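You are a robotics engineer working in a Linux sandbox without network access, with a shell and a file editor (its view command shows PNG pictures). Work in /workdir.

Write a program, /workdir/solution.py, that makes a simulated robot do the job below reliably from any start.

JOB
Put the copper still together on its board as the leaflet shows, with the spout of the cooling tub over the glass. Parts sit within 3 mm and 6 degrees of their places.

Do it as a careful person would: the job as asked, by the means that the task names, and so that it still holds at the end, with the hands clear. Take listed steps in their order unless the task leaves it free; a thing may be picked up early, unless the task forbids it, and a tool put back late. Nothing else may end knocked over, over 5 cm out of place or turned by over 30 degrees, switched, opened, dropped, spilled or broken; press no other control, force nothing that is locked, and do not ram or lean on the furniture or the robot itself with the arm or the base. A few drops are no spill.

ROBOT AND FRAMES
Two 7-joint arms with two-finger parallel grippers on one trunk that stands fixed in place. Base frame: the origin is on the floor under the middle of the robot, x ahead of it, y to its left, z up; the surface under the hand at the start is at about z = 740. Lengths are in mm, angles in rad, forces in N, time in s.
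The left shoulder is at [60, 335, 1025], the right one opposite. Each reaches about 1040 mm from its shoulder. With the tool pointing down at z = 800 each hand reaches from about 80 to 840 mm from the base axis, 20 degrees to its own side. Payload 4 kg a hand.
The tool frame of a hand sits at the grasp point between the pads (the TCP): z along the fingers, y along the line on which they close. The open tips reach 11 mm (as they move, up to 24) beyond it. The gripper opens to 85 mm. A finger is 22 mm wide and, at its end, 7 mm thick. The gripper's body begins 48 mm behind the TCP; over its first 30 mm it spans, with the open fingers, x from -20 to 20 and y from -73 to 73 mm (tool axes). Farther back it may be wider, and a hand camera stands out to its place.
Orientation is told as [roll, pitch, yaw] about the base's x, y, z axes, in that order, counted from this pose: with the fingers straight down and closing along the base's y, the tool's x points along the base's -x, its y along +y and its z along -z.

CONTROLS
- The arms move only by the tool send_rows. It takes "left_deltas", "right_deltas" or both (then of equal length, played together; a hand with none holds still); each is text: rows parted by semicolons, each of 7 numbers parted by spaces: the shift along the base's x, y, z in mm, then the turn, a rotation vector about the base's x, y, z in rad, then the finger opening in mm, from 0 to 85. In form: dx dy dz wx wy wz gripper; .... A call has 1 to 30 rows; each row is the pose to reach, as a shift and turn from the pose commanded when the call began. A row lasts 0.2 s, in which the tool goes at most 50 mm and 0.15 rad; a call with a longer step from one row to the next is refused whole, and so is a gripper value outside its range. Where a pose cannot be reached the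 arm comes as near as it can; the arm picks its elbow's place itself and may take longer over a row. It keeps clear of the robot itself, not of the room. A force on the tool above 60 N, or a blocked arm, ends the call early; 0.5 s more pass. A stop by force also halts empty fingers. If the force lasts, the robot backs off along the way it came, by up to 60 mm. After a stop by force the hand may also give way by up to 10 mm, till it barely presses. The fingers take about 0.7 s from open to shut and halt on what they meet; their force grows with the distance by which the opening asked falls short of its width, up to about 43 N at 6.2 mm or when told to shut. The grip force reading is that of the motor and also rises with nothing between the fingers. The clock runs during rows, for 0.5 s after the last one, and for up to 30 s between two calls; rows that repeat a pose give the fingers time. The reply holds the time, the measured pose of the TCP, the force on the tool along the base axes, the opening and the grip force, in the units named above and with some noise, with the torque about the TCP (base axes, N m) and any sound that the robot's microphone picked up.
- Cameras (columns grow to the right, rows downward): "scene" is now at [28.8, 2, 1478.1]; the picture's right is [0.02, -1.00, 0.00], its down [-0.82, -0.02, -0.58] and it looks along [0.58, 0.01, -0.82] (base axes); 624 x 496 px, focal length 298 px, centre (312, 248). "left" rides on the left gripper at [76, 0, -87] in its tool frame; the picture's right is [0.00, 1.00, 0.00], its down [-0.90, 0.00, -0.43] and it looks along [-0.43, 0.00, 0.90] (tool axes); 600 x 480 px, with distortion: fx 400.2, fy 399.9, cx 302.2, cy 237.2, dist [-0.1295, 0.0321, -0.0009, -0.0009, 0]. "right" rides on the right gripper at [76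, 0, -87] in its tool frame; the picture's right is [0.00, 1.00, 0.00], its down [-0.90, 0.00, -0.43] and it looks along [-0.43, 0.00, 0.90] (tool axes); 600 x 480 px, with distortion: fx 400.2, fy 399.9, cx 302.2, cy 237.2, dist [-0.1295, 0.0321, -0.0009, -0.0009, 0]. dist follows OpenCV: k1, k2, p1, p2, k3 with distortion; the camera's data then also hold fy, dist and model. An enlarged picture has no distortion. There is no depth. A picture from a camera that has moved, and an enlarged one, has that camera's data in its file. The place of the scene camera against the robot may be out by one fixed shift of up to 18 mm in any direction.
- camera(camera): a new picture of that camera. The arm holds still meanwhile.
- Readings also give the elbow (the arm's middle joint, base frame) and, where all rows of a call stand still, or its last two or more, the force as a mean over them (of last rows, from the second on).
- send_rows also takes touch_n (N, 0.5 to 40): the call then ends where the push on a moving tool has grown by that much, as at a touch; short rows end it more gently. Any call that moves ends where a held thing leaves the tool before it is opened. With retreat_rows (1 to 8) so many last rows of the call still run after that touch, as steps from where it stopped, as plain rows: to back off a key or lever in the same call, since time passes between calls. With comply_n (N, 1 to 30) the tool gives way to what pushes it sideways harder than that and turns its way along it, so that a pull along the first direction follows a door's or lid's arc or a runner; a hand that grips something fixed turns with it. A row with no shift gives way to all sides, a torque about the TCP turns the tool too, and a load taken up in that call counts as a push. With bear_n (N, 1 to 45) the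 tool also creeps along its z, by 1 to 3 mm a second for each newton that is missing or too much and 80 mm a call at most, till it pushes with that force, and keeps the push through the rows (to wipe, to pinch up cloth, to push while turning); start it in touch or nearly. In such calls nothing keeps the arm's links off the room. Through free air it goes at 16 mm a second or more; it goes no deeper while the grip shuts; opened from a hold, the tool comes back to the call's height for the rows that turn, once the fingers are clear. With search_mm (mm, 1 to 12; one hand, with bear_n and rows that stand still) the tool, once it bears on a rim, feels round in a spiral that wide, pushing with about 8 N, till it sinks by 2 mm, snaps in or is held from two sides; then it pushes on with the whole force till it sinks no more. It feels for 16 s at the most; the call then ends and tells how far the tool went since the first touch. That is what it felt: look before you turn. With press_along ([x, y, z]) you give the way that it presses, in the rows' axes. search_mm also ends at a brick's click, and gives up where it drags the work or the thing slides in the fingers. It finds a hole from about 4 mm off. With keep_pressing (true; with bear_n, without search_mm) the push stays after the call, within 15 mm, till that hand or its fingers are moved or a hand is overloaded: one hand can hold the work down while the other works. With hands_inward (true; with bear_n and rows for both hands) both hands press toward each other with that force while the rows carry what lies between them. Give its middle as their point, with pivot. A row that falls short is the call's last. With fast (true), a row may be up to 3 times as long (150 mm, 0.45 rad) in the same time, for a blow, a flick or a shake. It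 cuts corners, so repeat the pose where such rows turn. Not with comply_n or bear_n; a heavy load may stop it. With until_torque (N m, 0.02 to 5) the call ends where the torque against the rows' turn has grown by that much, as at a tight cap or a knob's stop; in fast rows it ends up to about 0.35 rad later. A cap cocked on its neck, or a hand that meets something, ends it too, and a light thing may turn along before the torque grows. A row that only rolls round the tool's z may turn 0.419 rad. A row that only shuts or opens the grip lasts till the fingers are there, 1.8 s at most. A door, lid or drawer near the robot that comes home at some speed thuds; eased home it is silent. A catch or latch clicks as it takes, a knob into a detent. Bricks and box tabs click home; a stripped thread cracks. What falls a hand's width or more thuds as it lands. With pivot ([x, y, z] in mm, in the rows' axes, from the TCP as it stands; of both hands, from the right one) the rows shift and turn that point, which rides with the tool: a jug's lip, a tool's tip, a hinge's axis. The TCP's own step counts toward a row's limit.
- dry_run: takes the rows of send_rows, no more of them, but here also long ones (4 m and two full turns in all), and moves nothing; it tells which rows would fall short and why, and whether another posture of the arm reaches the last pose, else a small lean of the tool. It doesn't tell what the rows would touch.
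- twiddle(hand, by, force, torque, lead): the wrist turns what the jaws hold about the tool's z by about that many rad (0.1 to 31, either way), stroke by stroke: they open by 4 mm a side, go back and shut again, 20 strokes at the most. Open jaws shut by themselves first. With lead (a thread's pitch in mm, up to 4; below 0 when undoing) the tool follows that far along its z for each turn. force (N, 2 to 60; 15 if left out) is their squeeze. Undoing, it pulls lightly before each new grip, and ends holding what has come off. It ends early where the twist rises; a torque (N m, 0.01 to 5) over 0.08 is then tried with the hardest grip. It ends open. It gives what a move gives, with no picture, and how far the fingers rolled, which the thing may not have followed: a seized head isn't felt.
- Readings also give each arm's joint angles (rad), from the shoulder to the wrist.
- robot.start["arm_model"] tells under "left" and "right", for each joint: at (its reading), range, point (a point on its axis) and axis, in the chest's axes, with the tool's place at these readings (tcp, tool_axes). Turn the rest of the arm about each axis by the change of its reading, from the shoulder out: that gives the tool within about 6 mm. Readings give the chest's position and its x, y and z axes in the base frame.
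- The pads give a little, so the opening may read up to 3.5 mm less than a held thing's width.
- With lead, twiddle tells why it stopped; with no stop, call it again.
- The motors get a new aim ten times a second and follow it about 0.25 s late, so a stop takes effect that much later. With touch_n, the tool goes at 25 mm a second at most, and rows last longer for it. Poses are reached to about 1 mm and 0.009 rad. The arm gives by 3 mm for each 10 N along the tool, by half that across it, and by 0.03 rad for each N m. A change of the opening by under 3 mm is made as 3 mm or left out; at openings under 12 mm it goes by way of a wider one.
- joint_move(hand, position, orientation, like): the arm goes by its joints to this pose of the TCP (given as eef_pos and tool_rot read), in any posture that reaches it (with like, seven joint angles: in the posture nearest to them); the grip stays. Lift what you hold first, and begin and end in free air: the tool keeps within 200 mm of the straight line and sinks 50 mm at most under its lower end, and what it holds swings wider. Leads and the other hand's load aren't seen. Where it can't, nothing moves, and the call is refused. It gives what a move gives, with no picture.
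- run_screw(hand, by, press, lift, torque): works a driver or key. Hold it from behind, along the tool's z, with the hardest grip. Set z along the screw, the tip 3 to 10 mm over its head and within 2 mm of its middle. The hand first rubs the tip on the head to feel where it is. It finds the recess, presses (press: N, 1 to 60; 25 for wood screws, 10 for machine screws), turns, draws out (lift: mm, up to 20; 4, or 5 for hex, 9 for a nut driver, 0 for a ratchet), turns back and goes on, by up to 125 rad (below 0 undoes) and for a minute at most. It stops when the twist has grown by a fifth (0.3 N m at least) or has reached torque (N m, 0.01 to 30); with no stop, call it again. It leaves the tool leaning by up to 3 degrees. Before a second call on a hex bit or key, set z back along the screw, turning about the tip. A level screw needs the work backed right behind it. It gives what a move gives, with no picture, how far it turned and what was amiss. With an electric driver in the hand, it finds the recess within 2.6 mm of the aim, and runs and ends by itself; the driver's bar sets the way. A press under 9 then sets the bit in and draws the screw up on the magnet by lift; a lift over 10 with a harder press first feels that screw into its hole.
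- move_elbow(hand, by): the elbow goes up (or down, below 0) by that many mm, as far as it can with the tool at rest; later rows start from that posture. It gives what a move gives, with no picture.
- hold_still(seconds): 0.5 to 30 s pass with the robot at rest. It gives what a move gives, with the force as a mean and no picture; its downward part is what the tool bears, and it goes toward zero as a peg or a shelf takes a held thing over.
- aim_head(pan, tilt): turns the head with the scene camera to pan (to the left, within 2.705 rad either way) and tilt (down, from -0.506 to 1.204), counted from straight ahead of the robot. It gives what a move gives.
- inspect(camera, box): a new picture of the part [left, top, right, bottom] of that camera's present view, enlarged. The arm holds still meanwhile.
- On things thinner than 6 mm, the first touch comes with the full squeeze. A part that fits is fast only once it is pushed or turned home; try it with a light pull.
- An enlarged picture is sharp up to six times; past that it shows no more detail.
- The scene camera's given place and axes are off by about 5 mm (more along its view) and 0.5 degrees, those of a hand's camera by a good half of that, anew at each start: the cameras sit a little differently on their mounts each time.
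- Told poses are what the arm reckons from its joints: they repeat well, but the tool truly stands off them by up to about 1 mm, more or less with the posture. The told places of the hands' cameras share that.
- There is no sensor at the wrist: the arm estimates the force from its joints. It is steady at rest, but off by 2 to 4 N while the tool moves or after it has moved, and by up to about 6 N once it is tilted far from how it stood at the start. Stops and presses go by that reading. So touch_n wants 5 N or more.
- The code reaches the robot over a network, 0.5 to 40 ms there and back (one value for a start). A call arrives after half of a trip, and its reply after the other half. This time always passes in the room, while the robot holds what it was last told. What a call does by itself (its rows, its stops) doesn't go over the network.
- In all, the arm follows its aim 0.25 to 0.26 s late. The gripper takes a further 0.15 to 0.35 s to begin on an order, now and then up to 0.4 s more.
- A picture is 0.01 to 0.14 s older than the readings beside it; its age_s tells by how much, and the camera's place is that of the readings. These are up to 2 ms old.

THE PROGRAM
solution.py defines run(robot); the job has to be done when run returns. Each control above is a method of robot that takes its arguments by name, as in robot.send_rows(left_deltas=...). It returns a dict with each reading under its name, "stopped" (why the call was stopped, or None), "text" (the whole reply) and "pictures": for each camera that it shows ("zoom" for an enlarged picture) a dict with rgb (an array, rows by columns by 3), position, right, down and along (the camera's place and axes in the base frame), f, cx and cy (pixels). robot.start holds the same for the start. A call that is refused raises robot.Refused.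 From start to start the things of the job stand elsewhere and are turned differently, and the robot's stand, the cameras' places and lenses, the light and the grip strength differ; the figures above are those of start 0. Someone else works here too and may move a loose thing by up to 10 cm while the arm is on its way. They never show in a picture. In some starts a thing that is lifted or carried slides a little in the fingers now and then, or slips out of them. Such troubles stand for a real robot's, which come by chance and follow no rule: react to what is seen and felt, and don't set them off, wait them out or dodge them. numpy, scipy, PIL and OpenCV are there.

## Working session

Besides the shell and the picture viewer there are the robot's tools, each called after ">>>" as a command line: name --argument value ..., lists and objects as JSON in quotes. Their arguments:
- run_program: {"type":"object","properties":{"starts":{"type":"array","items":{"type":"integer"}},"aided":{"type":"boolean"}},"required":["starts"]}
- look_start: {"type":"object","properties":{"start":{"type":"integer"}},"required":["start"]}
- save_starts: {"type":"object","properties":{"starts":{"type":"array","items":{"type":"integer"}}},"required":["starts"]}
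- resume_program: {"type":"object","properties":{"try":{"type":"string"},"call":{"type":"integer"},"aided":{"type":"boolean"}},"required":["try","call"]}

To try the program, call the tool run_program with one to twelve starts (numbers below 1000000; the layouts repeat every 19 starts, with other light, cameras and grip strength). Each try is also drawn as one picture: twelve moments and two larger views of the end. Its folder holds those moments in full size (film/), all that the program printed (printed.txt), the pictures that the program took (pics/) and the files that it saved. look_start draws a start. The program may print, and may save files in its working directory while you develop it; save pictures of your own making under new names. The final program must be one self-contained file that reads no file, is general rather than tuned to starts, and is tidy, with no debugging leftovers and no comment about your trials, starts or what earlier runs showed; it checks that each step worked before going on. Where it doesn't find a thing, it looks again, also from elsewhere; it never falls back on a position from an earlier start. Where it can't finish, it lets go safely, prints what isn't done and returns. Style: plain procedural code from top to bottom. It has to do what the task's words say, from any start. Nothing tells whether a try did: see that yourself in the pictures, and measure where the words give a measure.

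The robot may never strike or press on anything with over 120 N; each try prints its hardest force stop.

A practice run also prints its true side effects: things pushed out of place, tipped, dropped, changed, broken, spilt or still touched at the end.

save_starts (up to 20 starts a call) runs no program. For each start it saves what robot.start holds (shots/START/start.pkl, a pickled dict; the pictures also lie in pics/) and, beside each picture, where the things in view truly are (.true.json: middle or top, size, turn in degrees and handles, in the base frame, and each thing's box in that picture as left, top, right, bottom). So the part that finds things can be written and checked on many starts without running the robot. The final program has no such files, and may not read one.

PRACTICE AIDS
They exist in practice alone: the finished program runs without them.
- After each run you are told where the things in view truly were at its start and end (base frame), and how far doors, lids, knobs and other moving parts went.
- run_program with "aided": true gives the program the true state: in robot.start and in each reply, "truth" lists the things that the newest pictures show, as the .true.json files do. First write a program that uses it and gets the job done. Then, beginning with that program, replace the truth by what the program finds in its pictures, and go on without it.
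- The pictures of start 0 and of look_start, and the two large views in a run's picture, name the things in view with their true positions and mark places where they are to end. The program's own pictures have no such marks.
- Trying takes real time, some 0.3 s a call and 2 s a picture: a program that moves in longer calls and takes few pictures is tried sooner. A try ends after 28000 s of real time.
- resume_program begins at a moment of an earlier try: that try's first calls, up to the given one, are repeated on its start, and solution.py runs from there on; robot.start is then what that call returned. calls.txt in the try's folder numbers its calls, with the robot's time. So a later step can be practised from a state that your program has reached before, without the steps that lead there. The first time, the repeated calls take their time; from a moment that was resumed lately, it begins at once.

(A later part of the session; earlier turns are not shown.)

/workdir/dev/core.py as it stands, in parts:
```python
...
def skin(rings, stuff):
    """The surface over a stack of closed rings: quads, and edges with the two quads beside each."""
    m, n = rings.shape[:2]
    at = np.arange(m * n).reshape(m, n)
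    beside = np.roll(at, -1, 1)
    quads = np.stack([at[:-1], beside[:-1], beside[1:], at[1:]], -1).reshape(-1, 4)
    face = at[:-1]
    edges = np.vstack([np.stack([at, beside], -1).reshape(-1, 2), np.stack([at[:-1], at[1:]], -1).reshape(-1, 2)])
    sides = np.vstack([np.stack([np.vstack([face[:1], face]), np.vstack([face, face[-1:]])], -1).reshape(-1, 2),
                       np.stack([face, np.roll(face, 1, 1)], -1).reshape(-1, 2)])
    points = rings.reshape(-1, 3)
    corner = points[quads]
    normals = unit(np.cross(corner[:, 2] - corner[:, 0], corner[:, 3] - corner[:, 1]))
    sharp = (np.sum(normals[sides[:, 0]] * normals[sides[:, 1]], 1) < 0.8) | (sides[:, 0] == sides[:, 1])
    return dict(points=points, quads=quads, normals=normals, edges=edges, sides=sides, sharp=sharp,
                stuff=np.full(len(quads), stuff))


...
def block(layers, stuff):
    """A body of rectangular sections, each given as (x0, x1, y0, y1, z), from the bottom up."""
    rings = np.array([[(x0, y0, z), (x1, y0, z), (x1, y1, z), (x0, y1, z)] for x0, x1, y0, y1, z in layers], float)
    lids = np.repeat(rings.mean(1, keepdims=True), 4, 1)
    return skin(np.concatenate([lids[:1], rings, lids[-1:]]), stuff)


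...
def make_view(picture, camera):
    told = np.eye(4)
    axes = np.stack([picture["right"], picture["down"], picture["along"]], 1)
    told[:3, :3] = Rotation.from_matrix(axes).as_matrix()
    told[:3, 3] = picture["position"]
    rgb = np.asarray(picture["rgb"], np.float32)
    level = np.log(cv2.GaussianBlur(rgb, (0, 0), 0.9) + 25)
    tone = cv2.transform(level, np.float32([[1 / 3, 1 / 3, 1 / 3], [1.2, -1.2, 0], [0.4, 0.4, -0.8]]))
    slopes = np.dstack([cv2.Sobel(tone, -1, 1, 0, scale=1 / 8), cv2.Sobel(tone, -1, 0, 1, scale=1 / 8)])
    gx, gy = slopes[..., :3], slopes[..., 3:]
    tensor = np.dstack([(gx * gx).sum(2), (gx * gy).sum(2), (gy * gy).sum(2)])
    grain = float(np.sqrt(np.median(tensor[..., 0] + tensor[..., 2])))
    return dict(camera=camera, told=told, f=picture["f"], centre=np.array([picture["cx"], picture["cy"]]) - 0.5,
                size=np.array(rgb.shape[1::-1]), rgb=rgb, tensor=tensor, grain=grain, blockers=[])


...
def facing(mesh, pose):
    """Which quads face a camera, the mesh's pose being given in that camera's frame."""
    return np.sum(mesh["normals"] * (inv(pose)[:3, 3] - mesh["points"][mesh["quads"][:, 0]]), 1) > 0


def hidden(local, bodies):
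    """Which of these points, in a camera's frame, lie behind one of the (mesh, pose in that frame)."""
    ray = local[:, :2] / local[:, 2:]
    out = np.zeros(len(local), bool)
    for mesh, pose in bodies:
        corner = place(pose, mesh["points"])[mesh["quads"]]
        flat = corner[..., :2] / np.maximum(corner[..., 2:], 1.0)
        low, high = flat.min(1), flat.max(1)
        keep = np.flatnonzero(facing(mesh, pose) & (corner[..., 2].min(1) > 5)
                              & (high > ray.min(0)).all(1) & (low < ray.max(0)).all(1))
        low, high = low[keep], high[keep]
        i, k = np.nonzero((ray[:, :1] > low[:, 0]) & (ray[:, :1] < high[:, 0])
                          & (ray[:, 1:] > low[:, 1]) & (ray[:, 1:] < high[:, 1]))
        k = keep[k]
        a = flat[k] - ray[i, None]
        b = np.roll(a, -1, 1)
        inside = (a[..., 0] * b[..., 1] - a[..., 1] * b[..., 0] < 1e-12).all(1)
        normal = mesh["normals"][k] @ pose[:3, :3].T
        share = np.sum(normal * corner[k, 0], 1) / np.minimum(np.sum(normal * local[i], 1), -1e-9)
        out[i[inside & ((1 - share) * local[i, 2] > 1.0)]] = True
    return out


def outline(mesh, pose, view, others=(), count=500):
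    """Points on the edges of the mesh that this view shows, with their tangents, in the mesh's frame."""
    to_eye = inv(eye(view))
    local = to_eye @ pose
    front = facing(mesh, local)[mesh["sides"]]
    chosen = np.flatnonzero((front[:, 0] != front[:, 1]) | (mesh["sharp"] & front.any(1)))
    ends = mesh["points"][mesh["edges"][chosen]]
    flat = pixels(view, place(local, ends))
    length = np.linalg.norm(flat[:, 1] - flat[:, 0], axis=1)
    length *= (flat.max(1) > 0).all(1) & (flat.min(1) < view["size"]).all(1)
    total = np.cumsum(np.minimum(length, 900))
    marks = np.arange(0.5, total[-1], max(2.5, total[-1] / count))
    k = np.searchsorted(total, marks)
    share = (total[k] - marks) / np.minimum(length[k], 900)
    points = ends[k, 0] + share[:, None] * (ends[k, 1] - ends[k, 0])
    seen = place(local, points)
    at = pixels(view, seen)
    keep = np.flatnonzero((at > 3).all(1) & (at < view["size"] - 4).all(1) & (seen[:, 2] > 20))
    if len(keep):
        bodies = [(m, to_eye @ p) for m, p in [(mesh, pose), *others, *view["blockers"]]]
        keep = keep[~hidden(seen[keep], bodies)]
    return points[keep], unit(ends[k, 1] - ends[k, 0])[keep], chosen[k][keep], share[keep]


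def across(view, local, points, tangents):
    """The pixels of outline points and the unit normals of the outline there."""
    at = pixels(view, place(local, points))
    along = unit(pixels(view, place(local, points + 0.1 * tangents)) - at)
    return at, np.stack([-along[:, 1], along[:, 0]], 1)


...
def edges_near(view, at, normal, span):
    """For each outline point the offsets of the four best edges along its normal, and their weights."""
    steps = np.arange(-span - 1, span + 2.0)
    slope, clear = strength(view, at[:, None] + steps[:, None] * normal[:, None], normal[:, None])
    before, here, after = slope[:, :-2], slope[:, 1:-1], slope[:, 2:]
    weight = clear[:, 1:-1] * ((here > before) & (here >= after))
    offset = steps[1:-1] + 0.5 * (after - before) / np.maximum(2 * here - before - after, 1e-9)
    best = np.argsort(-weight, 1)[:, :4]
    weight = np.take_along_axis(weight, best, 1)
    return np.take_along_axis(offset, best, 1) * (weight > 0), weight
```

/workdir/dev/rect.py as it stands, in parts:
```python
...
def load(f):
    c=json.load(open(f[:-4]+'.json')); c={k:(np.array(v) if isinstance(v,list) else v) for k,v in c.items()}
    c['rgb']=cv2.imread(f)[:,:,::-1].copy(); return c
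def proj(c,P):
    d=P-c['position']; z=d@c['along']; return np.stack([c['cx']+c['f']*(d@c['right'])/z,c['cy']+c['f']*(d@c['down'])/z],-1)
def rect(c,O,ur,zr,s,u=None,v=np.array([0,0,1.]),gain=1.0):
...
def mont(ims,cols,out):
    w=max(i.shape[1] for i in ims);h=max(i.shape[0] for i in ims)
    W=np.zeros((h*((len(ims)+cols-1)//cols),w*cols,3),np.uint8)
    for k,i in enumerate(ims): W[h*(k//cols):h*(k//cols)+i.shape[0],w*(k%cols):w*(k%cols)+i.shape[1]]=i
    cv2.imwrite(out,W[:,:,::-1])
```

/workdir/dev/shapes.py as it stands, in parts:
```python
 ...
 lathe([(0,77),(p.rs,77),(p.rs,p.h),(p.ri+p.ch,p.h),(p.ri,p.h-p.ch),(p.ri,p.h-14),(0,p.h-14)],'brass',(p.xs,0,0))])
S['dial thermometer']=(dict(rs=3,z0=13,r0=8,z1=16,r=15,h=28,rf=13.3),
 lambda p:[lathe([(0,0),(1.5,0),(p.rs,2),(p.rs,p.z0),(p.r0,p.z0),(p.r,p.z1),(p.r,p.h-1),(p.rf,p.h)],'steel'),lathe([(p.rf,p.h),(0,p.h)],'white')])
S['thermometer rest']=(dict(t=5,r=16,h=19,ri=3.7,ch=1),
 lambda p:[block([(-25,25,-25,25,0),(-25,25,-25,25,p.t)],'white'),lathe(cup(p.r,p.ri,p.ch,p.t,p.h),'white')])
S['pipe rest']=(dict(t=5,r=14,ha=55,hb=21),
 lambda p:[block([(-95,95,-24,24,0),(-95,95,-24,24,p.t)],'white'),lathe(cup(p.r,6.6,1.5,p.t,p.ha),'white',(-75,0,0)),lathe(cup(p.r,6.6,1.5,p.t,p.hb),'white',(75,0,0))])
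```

View /workdir/pics/a.png

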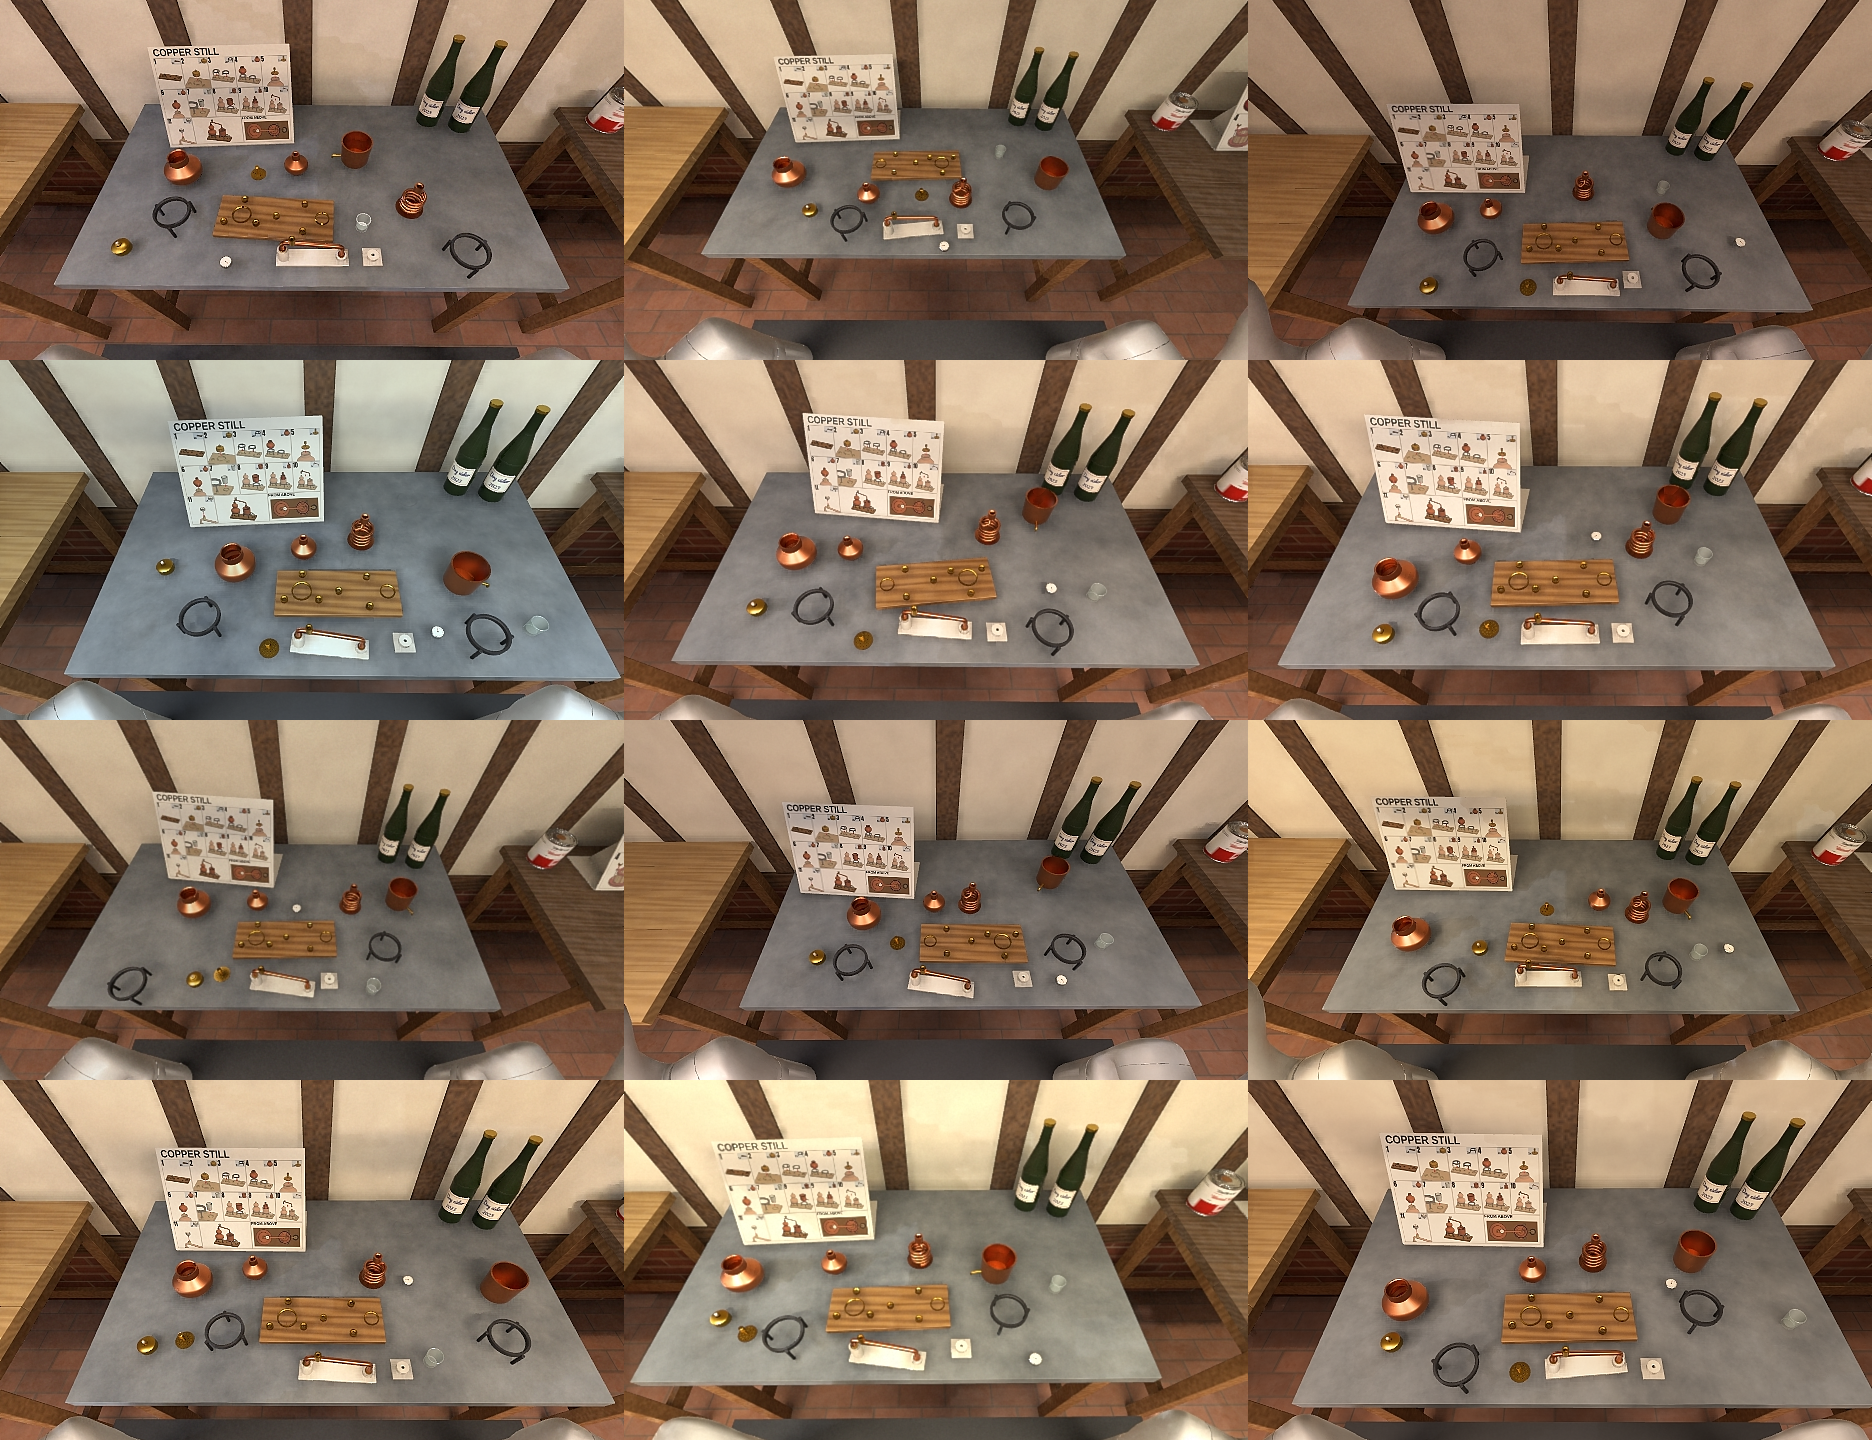

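```bash
cd /workdir; mkdir -p src; cat > src/a_geometry.py <<'E'
"""Puts the copper still together on its board, step by step as the leaflet shows.

Every part is known as a small mesh. The meshes are matched to the colours and edges in the pictures to find
the parts on the table, in the fingers and on the still. Lengths are in mm, angles in rad.
"""
import cv2
import numpy as np
from numpy.linalg import inv, norm
from scipy.spatial.transform import Rotation, Slerp

TABLE = 740.0
UP = np.array([0.0, 0.0, 1.0])
TURN = 2 * np.pi
COPPER, BRASS, WOOD, IRON, WHITE, STEEL, GLASS, GREEN = range(8)


# ---------------------------------------------------------------- poses and meshes

def frame(position=(0, 0, 0), turn=(0, 0, 0)):
    pose = np.eye(4)
    pose[:3, :3] = Rotation.from_rotvec(turn).as_matrix()
    pose[:3, 3] = position
    return pose


def spin(angle):
    return frame(turn=(0, 0, angle))


def raised(pose, by):
    return frame(by * UP) @ pose


def place(pose, points):
    return np.asarray(points) @ np.swapaxes(pose[..., :3, :3], -1, -2) + pose[..., :3, 3]


def unit(vectors):
    return vectors / (norm(vectors, axis=-1, keepdims=True) + 1e-12)


def gap(a, b):
    """The distance and the angle between two poses."""
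    return norm(a[:3, 3] - b[:3, 3]), Rotation.from_matrix(a[:3, :3].T @ b[:3, :3]).magnitude()


def skin(rings, stuff):
    """The surface over a stack of closed rings: quads, and edges with the two quads beside each."""
    m, n = rings.shape[:2]
    at = np.arange(m * n).reshape(m, n)
    beside = np.roll(at, -1, 1)
    quads = np.stack([at[:-1], beside[:-1], beside[1:], at[1:]], -1).reshape(-1, 4)
    face = at[:-1]
    edges = np.vstack([np.stack([at, beside], -1).reshape(-1, 2), np.stack([at[:-1], at[1:]], -1).reshape(-1, 2)])
    sides = np.vstack([np.stack([np.vstack([face[:1], face]), np.vstack([face, face[-1:]])], -1).reshape(-1, 2),
                       np.stack([face, np.roll(face, 1, 1)], -1).reshape(-1, 2)])
    points = rings.reshape(-1, 3)
    corner = points[quads]
    normals = unit(np.cross(corner[:, 2] - corner[:, 0], corner[:, 3] - corner[:, 1]))
    sharp = (np.sum(normals[sides[:, 0]] * normals[sides[:, 1]], 1) < 0.8) | (sides[:, 0] == sides[:, 1])
    return dict(points=points, quads=quads, normals=normals, edges=edges, sides=sides, sharp=sharp,
                stuff=np.full(len(quads), stuff))


def lathe(profile, stuff, at=(0, 0, 0)):
    r, z = np.array(profile, float).T
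    a = np.linspace(0, TURN, 48 if r.max() > 13 else 24, endpoint=False)
    return skin(np.stack([np.outer(r, np.cos(a)), np.outer(r, np.sin(a)), np.outer(z, a * 0 + 1)], -1) + at, stuff)


def tube(path, radius, stuff, side=(0, 1, 0)):
    path = np.array(path, float)
    ahead = unit(np.gradient(path, axis=0))
    u = unit(np.cross(side, ahead))
    a = np.linspace(0, TURN, 16, endpoint=False)[:, None]
    return skin(path[:, None] + radius * (np.cos(a) * u[:, None] + np.sin(a) * np.cross(ahead, u)[:, None]), stuff)


def block(layers, stuff):
    """A body of rectangular sections, each given as (x0, x1, y0, y1, z), from the bottom up."""
    rings = np.array([[(x0, y0, z), (x1, y0, z), (x1, y1, z), (x0, y1, z)] for x0, x1, y0, y1, z in layers], float)
    lids = np.repeat(rings.mean(1, keepdims=True), 4, 1)
    return skin(np.concatenate([lids[:1], rings, lids[-1:]]), stuff)


def box(x0, x1, y0, y1, z0, z1, stuff):
    return block([(x0, x1, y0, y1, z0), (x0, x1, y0, y1, z1)], stuff)


def bent(corners, radius):
    corners = np.array(corners, float)
    t = np.linspace(0, 1, 7)[:, None]
    bends = [b + radius * ((1 - t) ** 2 * unit(a - b) + t ** 2 * unit(c - b))
             for a, b, c in zip(corners, corners[1:], corners[2:])]
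    return np.vstack([corners[:1], *bends, corners[-1:]])


def mouth(outer, inner, chamfer, top, floor):
    return [(outer, top), (inner + chamfer, top), (inner, top - chamfer), (inner, floor)]


def join(*pieces):
    """One mesh of several, with spots strewn evenly over its surface."""
    mesh = {key: np.concatenate([piece[key] for piece in pieces]) for key in ("points", "normals", "sharp", "stuff")}
    for key, counted in (("quads", "points"), ("edges", "points"), ("sides", "quads")):
        starts = np.cumsum([0] + [len(piece[counted]) for piece in pieces])
        mesh[key] = np.concatenate([piece[key] + start for piece, start in zip(pieces, starts)])
    a, b, c, d = np.moveaxis(mesh["points"][mesh["quads"]], 1, 0)
    area = np.cumsum(norm(np.cross(c - a, d - b), axis=1) / 2)
    chance = np.random.default_rng(0)
    k = chance.permutation(np.searchsorted(area, np.arange(0.5, area[-1], min(5.0, area[-1] / 1500))))
    u, v = chance.random((2, len(k), 1))
    mesh["spots"] = (1 - u) * ((1 - v) * a[k] + v * d[k]) + u * ((1 - v) * b[k] + v * c[k])
    mesh["spot_quads"] = k
    low, high = mesh["points"].min(0), mesh["points"].max(0)
    mesh["middle"] = (low + high) / 2
    mesh["radius"] = norm(mesh["points"] - mesh["middle"], axis=1).max()
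    return mesh


def plug(x, z):
    return lathe([(0, 0), (4.6, 0), (6.1, 1.5), (6.1, 12.3), (9.25, 12.3), (9.25, 17), (0, 17)], BRASS, (x, 0, z))


def trio(x, first):
    return [(x + 52 * np.cos(a), 52 * np.sin(a), 0) for a in np.radians(first + np.array([0, 120, 240]))]


WINDING = np.linspace(0, 4 * TURN, 81)
MESHES = {
    "board": join(
        box(-164.6, 164.6, -67.6, 67.6, 0, 18, WOOD),
        *[lathe([(9.9, 18)] + mouth(9.9, 5.1, 2.3, 26, 18), BRASS, at) for at in trio(-95, 90) + trio(55, 60)],
        lathe([(27.4, 18)] + mouth(27.4, 23.8, 1.6, 24, 18), BRASS, (-95, 0, 0)),
        lathe([(20.4, 18)] + mouth(20.4, 17, 1.6, 23, 18), BRASS, (133, 0, 0))),
    "burner": join(
        lathe([(0, 0), (21.5, 0), (23, 1.5), (23, 18.9), (19.5, 22.4), (7, 25.1), (7, 30), (0, 30)], BRASS),
        lathe([(3.5, 30), (3.5, 35), (2.5, 36), (0, 36)], WHITE)),
    "tripod": join(
        lathe([(42.1, 41.6), (49.1, 41.6)] + mouth(49.1, 42.1, 1.8, 53.5, 41.6), IRON),
        *[lathe([(0, 0), (3.2, 0), (4.4, 1.2), (4.4, 50.2), (3.4, 51.2), (0, 51.2)], IRON, at) for at in trio(0, 0)]),
    "boiler": join(
        lathe([(0, 0), (39.8, 0), (41.3, 1.5), (41.3, 7), (47.5, 7), (55.4, 20), (55.8, 38.5), (52.9, 44.4),
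               (29, 66.7)] + mouth(29, 25.4, 1.6, 86, 69.5) + [(20.8, 69.5), (20.8, 65), (0, 10)], COPPER)),
    "sieve": join(
        lathe([(0, 0), (23.6, 0), (24.6, 1), (24.6, 3.6), (3, 3.6), (3, 23.7), (6.5, 23.7), (6.5, 36.6), (5.5, 37.6),
               (0, 37.6)], BRASS)),
    "head": join(
        lathe([(0, 0), (23.2, 0), (24.7, 1.5), (24.7, 10), (29.2, 10), (37.1, 21.7), (37.3, 33), (34.8, 38.7),
               (12, 57.3)] + mouth(12, 6.7, 2.1, 74, 58) + [(0, 58)], COPPER)),
    "glass": join(lathe([(0, 0), (16, 0), (20, 43.6), (18, 43.6), (14.5, 7), (0, 7)], GLASS)),
    "tub": join(
        lathe([(0, 0), (39.9, 0), (41.4, 1.5), (41.4, 7), (44.5, 7), (48, 80), (49.1, 81), (49.1, 81.6), (45, 81.6),
               (41.2, 12.2), (0, 12.2)], COPPER),
        tube(bent([(44, 0, 19.4), (73, 0, 16.7), (73, 0, 6.3)], 6), 3.2, BRASS)),
    "coil": join(
        lathe([(0, 0), (38.8, 0), (40.3, 1.5), (40.3, 3.8), (0, 3.8)], COPPER),
        tube(np.c_[29.1 * np.cos(WINDING), 29.1 * np.sin(WINDING), np.linspace(8.1, 60.3, 81)], 4.4, COPPER, UP),
        tube([(29.1, 0, 60.3), (8.8, 8.1, 65.3), (0, 0, 78)], 4.4, COPPER, UP),
        lathe([(5, 76), (12, 84)] + mouth(12, 6.75, 2.1, 103.8, 88) + [(0, 88)], COPPER)),
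    "neck": join(
        tube(bent([(-75, 0, 50.6), (-75, 0, 82.9), (75, 0, 58.1), (75, 0, 17)], 17), 5.66, COPPER),
        plug(-75, 33.6), plug(75, 0),
        lathe([(0, 77), (7.9, 77)] + mouth(7.9, 3.5, 2, 100.4, 86) + [(0, 86)], BRASS, (-49, 0, 0))),
    "thermometer": join(
        lathe([(0, 0), (1.5, 0), (3, 2), (3, 13), (8, 13), (15, 16), (15, 27), (13.6, 28)], STEEL),
        lathe([(13.6, 28), (0, 28)], WHITE)),
    "thermometer rest": join(
        box(-25, 25, -25, 25, 0, 4.8, WHITE), lathe([(15, 4.8)] + mouth(15, 3.7, 1, 18.2, 4.8), WHITE)),
    "pipe rest": join(
        box(-95, 95, -24, 24, 0, 6, WHITE),
        *[lathe([(14, 6)] + mouth(14, 6.6, 1.5, top, top - 12), WHITE, (x, 0, 0)) for x, top in ((-75, 54), (75, 20))]),
    "leaflet": join(block([(-210, 210, -96, -92, 0), (-210, 210, 38, 42, 265)], WHITE)),
    "bottle": join(
        lathe([(0, 0), (40, 0), (40, 160), (33, 190), (19, 225), (14, 255), (14, 300), (0, 300)], GREEN)),
}
E
cat > src/b_vision.py <<'E'


# ---------------------------------------------------------------- matching meshes to pictures

mounts = {name: np.eye(4) for name in ("scene", "left", "right")}
greys = {}


def told_pose(picture):
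    pose = frame(picture["position"])
    pose[:3, :3] = Rotation.from_matrix(np.c_[picture["right"], picture["down"], picture["along"]]).as_matrix()
    return pose


def make_view(picture, camera, blockers=(), scale=1.0):
    """What the matching needs of an undistorted picture; blockers are (mesh, pose) that may hide things in it."""
    rgb = np.asarray(picture["rgb"], np.float32)
    if scale < 1:
        rgb = cv2.resize(rgb, None, fx=scale, fy=scale, interpolation=cv2.INTER_AREA)
    smooth = cv2.GaussianBlur(rgb, (0, 0), 0.9)
    tone = cv2.transform(np.log(smooth + 25), np.float32([[1 / 3, 1 / 3, 1 / 3], [1.2, -1.2, 0], [0.4, 0.4, -0.8]]))
    gx, gy = cv2.Sobel(tone, -1, 1, 0, scale=1 / 8), cv2.Sobel(tone, -1, 0, 1, scale=1 / 8)
    tensor = np.dstack([(gx * gx).sum(2), (gx * gy).sum(2), (gy * gy).sum(2)])
    return dict(camera=camera, told=told_pose(picture), f=picture["f"] * scale, size=np.array(rgb.shape[1::-1]),
                centre=np.array([picture["cx"], picture["cy"]]) * scale - 0.5, level=np.log(smooth + 6),
                tensor=tensor, grain=float(np.sqrt(np.median(tensor[..., 0] + tensor[..., 2]))),
                blockers=list(blockers), picture=picture)


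def eye(view):
    return view["told"] @ mounts[view["camera"]]


def pixels(view, local):
    return view["centre"] + view["f"] * local[..., :2] / np.maximum(local[..., 2:], 1.0)


def within(view, at, border=3):
    return (at > border).all(-1) & (at < view["size"] - 1 - border).all(-1)


def sample(image, at, how=cv2.INTER_LINEAR):
    at = at.astype(np.float32)
    return cv2.remap(image, at[..., 0], at[..., 1], how)


def facing(mesh, pose):
    """Which quads face a camera, the mesh's pose being given in that camera's frame."""
    return np.sum(mesh["normals"] * (inv(pose)[:3, 3] - mesh["points"][mesh["quads"][:, 0]]), 1) > 0


def hidden(local, bodies):
    """Which of these points, in a camera's frame, lie behind one of the (mesh, pose in that frame)."""
    ray = local[:, :2] / local[:, 2:]
    out = np.zeros(len(local), bool)
    for mesh, pose in bodies:
        middle = place(pose, mesh["middle"])
        if norm(np.cross(unit(local), middle), axis=1).min() > mesh["radius"]:
            continue
        corner = place(pose, mesh["points"])[mesh["quads"]]
        flat = corner[..., :2] / np.maximum(corner[..., 2:], 1.0)
        low, high = flat.min(1), flat.max(1)
        keep = np.flatnonzero(facing(mesh, pose) & (corner[..., 2].min(1) > 5)
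                              & (high > ray.min(0)).all(1) & (low < ray.max(0)).all(1))
        low, high = low[keep], high[keep]
        i, k = np.nonzero((ray[:, :1] > low[:, 0]) & (ray[:, :1] < high[:, 0])
                          & (ray[:, 1:] > low[:, 1]) & (ray[:, 1:] < high[:, 1]))
        k = keep[k]
        a = flat[k] - ray[i, None]
        b = np.roll(a, -1, 1)
        inside = (a[..., 0] * b[..., 1] - a[..., 1] * b[..., 0] < 1e-12).all(1)
        normal = mesh["normals"][k] @ pose[:3, :3].T
        share = np.sum(normal * corner[k, 0], 1) / np.minimum(np.sum(normal * local[i], 1), -1e-9)
        out[i[inside & ((1 - share) * local[i, 2] > 1.0)]] = True
    return out


def shown(points, mesh, pose, view, others, framed):
    """Which of these points of the mesh the view shows; unless framed, they may lie beyond its border."""
    to_eye = inv(eye(view))
    local = place(to_eye @ pose, points)
    keep = (local[:, 2] > 20) & (within(view, pixels(view, local)) | (not framed))
    if keep.any():
        bodies = [(mesh, pose), *others, *view["blockers"]] if framed else [(mesh, pose)]
        keep[keep] = ~hidden(local[keep], [(m, to_eye @ p) for m, p in bodies])
    return keep


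def outline(mesh, pose, view, others=(), count=500, framed=True):
    """Points on the edges of the mesh that this view shows, with their tangents, in the mesh's frame."""
    local = inv(eye(view)) @ pose
    front = facing(mesh, local)[mesh["sides"]]
    ends = mesh["points"][mesh["edges"][(front[:, 0] != front[:, 1]) | (mesh["sharp"] & front.any(1))]]
    flat = pixels(view, place(local, ends))
    length = np.clip(norm(flat[:, 1] - flat[:, 0], axis=1), 1e-6, 900)
    if framed:
        length *= (flat.max(1) > 0).all(1) & (flat.min(1) < view["size"]).all(1)
    total = np.cumsum(length)
    marks = np.arange(0.5, total[-1], max(2.0, total[-1] / count))
    k = np.searchsorted(total, marks)
    points = ends[k, 0] + ((total[k] - marks) / length[k])[:, None] * (ends[k, 1] - ends[k, 0])
    keep = shown(points, mesh, pose, view, others, framed)
    return points[keep], unit(ends[k, 1] - ends[k, 0])[keep]


def surface(mesh, pose, view, others=(), count=400, framed=True):
    """Spots of the mesh that this view shows, evenly spread in the picture, and what they are made of."""
    spots, quads = mesh["spots"][:3 * count], mesh["spot_quads"][:3 * count]
    frontal = np.sum(mesh["normals"][quads] * unit((inv(pose) @ eye(view))[:3, 3] - spots), 1)
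    keep = frontal > np.linspace(0.05, 1, len(spots))
    keep[keep] = shown(spots[keep], mesh, pose, view, others, framed)
    return spots[keep], mesh["stuff"][quads[keep]]


def across(view, local, points, tangents):
    """The pixels of outline points and the unit normals of the outline there."""
    at = pixels(view, place(local, points))
    along = unit(pixels(view, place(local, points + 0.1 * tangents)) - at)
    return at, np.stack([-along[:, 1], along[:, 0]], 1)


def strength(view, at, normal):
    """The slope of the picture along these normals, and from 0 to 1 how clear an edge that is."""
    xx, xy, yy = np.moveaxis(sample(view["tensor"], at), -1, 0)
    nx, ny = np.moveaxis(normal.astype(np.float32), -1, 0)
    square = nx * nx * xx + 2 * nx * ny * xy + ny * ny * yy
    slope = np.sqrt(np.maximum(square - 3 * (xx + yy - square), 0))
    return slope, slope ** 2 / (slope ** 2 + (2.0 * view["grain"] + 1e-4) ** 2) * (0.6 + 0.4 * slope / (slope + 0.04))


def edges_near(view, at, normal, span):
    """For each outline point the offsets of the four best edges along its normal, and their weights."""
    steps = np.arange(-span - 1, span + 2.0)
    slope, clear = strength(view, at[:, None] + steps[:, None] * normal[:, None], normal[:, None])
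    before, here, after = slope[:, :-2], slope[:, 1:-1], slope[:, 2:]
    weight = clear[:, 1:-1] * ((here > before) & (here >= after))
    offset = steps[1:-1] + 0.5 * (after - before) / np.maximum(2 * here - before - after, 1e-9)
    best = np.argsort(-weight, 1)[:, :4]
    weight = np.take_along_axis(weight, best, 1)
    return np.take_along_axis(offset, best, 1) * (weight > 0), weight


def fit(mesh, pose, views, slack, others=(), spans=(8, 4, 3), about=None, cameras=None):
    """Draws the pose onto the edges in the views, held back by the six slacks along and about a frame's axes.

    Cameras that are named with slacks of their own get their mounts corrected along with it.
    """
    about = pose if about is None else about
    cameras = cameras or {}
    slacks = np.concatenate([slack, *cameras.values()]) + 1e-6
    offset, before = inv(about) @ pose, dict(mounts)
    change = np.zeros(len(slacks))
    for span in spans:
        rows, offsets, weights = [], [], []
        for view in views:
            points, tangents = outline(mesh, pose, view, others)
            if len(points) < 8:
                continue
            to_eye = inv(eye(view))
            at, normal = across(view, to_eye @ pose, points, tangents)
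            local = place(to_eye @ pose, points)
            pull = np.c_[normal, -np.sum(normal * local[:, :2], 1) / local[:, 2]] * view["f"] / local[:, 2:]
            turned = pull @ (to_eye @ pose @ inv(offset))[:3, :3]
            rows.append(np.hstack([turned, np.cross(place(offset, points), turned)]
                                  + [np.c_[pull, np.cross(local, pull)] * -float(name == view["camera"])
                                     for name in cameras]))
            found, weight = edges_near(view, at, normal, span)
            offsets.append(found)
            weights.append(weight)
        if not rows:
            break
        rows, offsets, weights = np.vstack(rows), np.vstack(offsets), np.vstack(weights)
        step = np.zeros(len(slacks))
        for width in np.geomspace(span / 2, max(0.8, span / 5), 8):
            miss = offsets - (rows @ step)[:, None]
            trust = weights * np.exp(-0.5 * (miss / width) ** 2)
            trust /= (trust.sum(1, keepdims=True) + 0.15) * (3 * width) ** 2
            step += np.linalg.solve(rows.T @ (rows * trust.sum(1, keepdims=True)) + np.diag(slacks ** -2),
                                    rows.T @ (trust * miss).sum(1) - (change + step) / slacks ** 2)
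        change += step
        pose = about @ frame(change[:3], change[3:6]) @ offset
        for name, part in zip(cameras, change[6:].reshape(-1, 6)):
            mounts[name] = before[name] @ frame(part[:3], part[3:])
    return pose
E
cat > dev/mk.sh <<'E'
#!/bin/bash
cat /workdir/src/[a-z]_*.py > /workdir/dev/still.py
E
chmod +x dev/mk.sh; dev/mk.sh
cat > dev/dl.py <<'E'
import sys,pickle,glob,json; sys.path.insert(0,'/workdir/dev')
import still as S
from still import *
from rect import mont
np.set_printoptions(precision=2,suppress=True,linewidth=200)
KIND={'still board':'board','spirit burner':'burner','iron tripod':'tripod','copper boiler':'boiler','brass sieve':'sieve','onion head':'head','tasting glass':'glass','cooling tub':'tub','copper coil':'coil','swan neck':'neck','dial thermometer':'thermometer','cider bottle':'bottle'}
def tp(t):
    k=KIND.get(t['name'],t['name']); P=frame([*t['centre'][:2],t['foot_top_z'][0]],[0,0,np.radians(t['yaw'])])
    return k,P@frame([{'tub':-13.5,'tripod':-3.6}.get(k,0),0,0])
def draw(v,items,gamma=0.75):
    rgb=np.asarray(v['picture']['rgb']); sc=rgb.shape[1]/v['size'][0]
    im=np.ascontiguousarray((255*(rgb/255)**gamma).astype(np.uint8))
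    for n,(m,P) in enumerate(items):
        pts=outline(m,P,v,[x for j,x in enumerate(items) if j!=n],count=600)[0]
        for p in (pixels(v,place(inv(eye(v))@P,pts))+0.5)*sc-0.5: cv2.circle(im,(int(p[0]*16),int(p[1]*16)),11,(0,255,255),-1,cv2.LINE_AA,4)
    return im
SURV=sorted(glob.glob('/workdir/runs/011_*/views.pkl')+glob.glob('/workdir/runs/012_*/views.pkl'))
E
cat > /tmp/t1.py <<'E'
from dl import *
out={}
for f in SURV:
    o,T=pickle.load(open(f,'rb')); vs=[make_view(p,'scene') for p in o[1:]]
    items=[tp(t) for t in T if t['name'] in KIND and t['name']!='cider bottle']
    S.mounts['scene']=np.eye(4)
    pcs=[]
    for k,P in items:
        m=MESHES[k]; pcs.append(dict(m,points=place(P,m['points']),normals=m['normals']@P[:3,:3].T))
    big=join(*pcs)
    for sc,sp in ((0.25,(8,5)),(0.5,(6,4)),(1,(5,3,3))):
        fit(big,np.eye(4),[make_view(p,'scene',scale=sc) for p in o[1:]],[0]*6,spans=sp,cameras={'scene':[12,12,12,.01,.01,.01]})
    M=S.mounts['scene']; print(f.split('/')[3],M[:3,3],np.degrees(Rotation.from_matrix(M[:3,:3]).as_rotvec()),[round(v['grain'],4) for v in vs[:2]])
    out[f]=M.copy()
pickle.dump(out,open('/workdir/dev/scenemounts.pkl','wb'))
mont([draw(v,[(MESHES[k],P) for k,P in items]) for v in vs],3,'/workdir/pics/a.png')
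E
cd dev; time PYTHONPATH=. python3 /tmp/t1.py
```

```text
Traceback (most recent call last):
  File "/tmp/t1.py", line 1, in <module>
    from dl import *
  File "/workdir/dev/dl.py", line 2, in <module>
    import still as S
  File "/workdir/dev/still.py", line 6, in <module>
    import cv2
ModuleNotFoundError: No module named 'cv2'

real	0m0.076s
user	0m0.060s
sys	0m0.009s
```

View /workdir/pics/a.png

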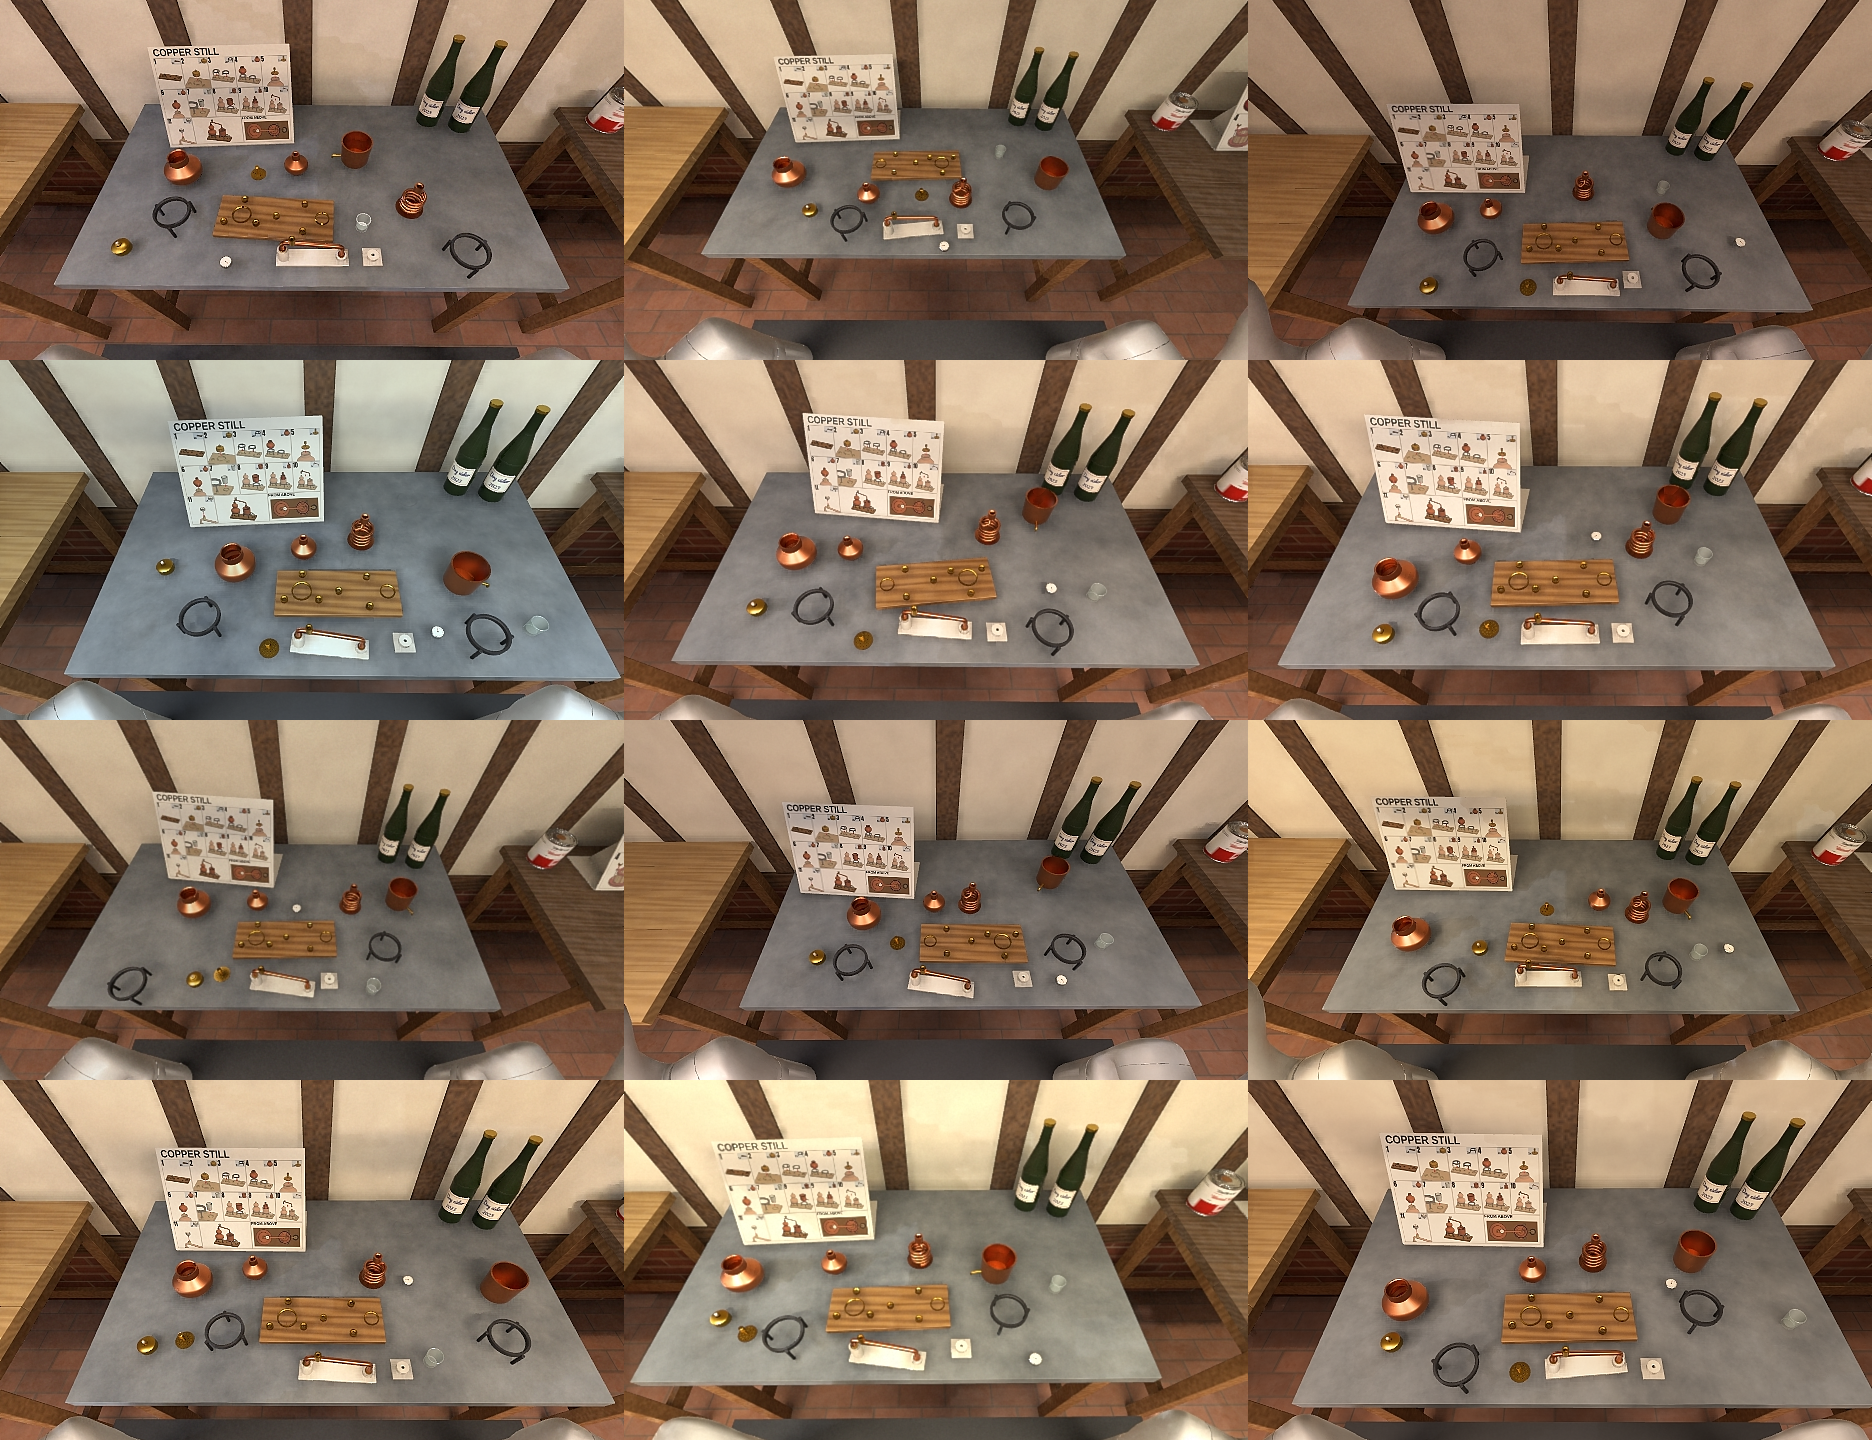

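```bash
cd /workdir/dev; mv /tmp/t1.py .; time python3 t1.py
```

```text
011_start0 [-0.39 -8.84 14.21] [ 0.33 -0.03 -0.46] [0.0119, 0.0119]
011_start1 [11.44 -2.89 -0.78] [-0.18  0.31 -0.2 ] [0.0136, 0.0107]
011_start2 [ 4.89 -6.84  3.99] [ 0.22 -0.52 -0.32] [0.0124, 0.0117]
011_start6 [ -7.58  15.27 -14.08] [-0.06 -0.67 -0.23] [0.0063, 0.0071]
012_start22 [ 7.99 -1.59  1.35] [ 0.45 -0.33 -0.23] [0.008, 0.0087]
012_start23 [ 7.28  6.   -1.89] [ 0.49  0.01 -0.09] [0.0079, 0.0092]
012_start24 [ 8.95 -1.75  5.37] [ 0.01 -0.16 -0.35] [0.0134, 0.0106]
012_start26 [10.92  4.92  4.1 ] [-0.02 -0.43  0.22] [0.0088, 0.0087]
012_start27 [-7.62  8.89  5.95] [ 0.36  0.22 -0.19] [0.0102, 0.0085]
012_start28 [-6.67  0.21  9.51] [ 0.37 -0.45  0.08] [0.0084, 0.0094]
012_start29 [-7.82  7.55 -0.15] [0.41 0.36 0.45] [0.0094, 0.0086]
012_start30 [-1.97  8.69 -2.54] [-0.18 -0.24 -0.03] [0.0052, 0.0073]
012_start31 [-12.06  -1.27   8.76] [-0.46  0.38  0.12] [0.0145, 0.0134]
012_start32 [11.18  2.39  5.08] [ 0.44  0.06 -0.04] [0.0099, 0.0098]
012_start34 [-14.28   6.98   1.43] [0.03 0.1  0.43] [0.0104, 0.0071]
012_start36 [-0.34 -5.74 17.84] [ 0.22 -0.26  0.46] [0.0131, 0.0102]
real	0m18.485s
user	0m18.293s
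sys	0m0.224s
```

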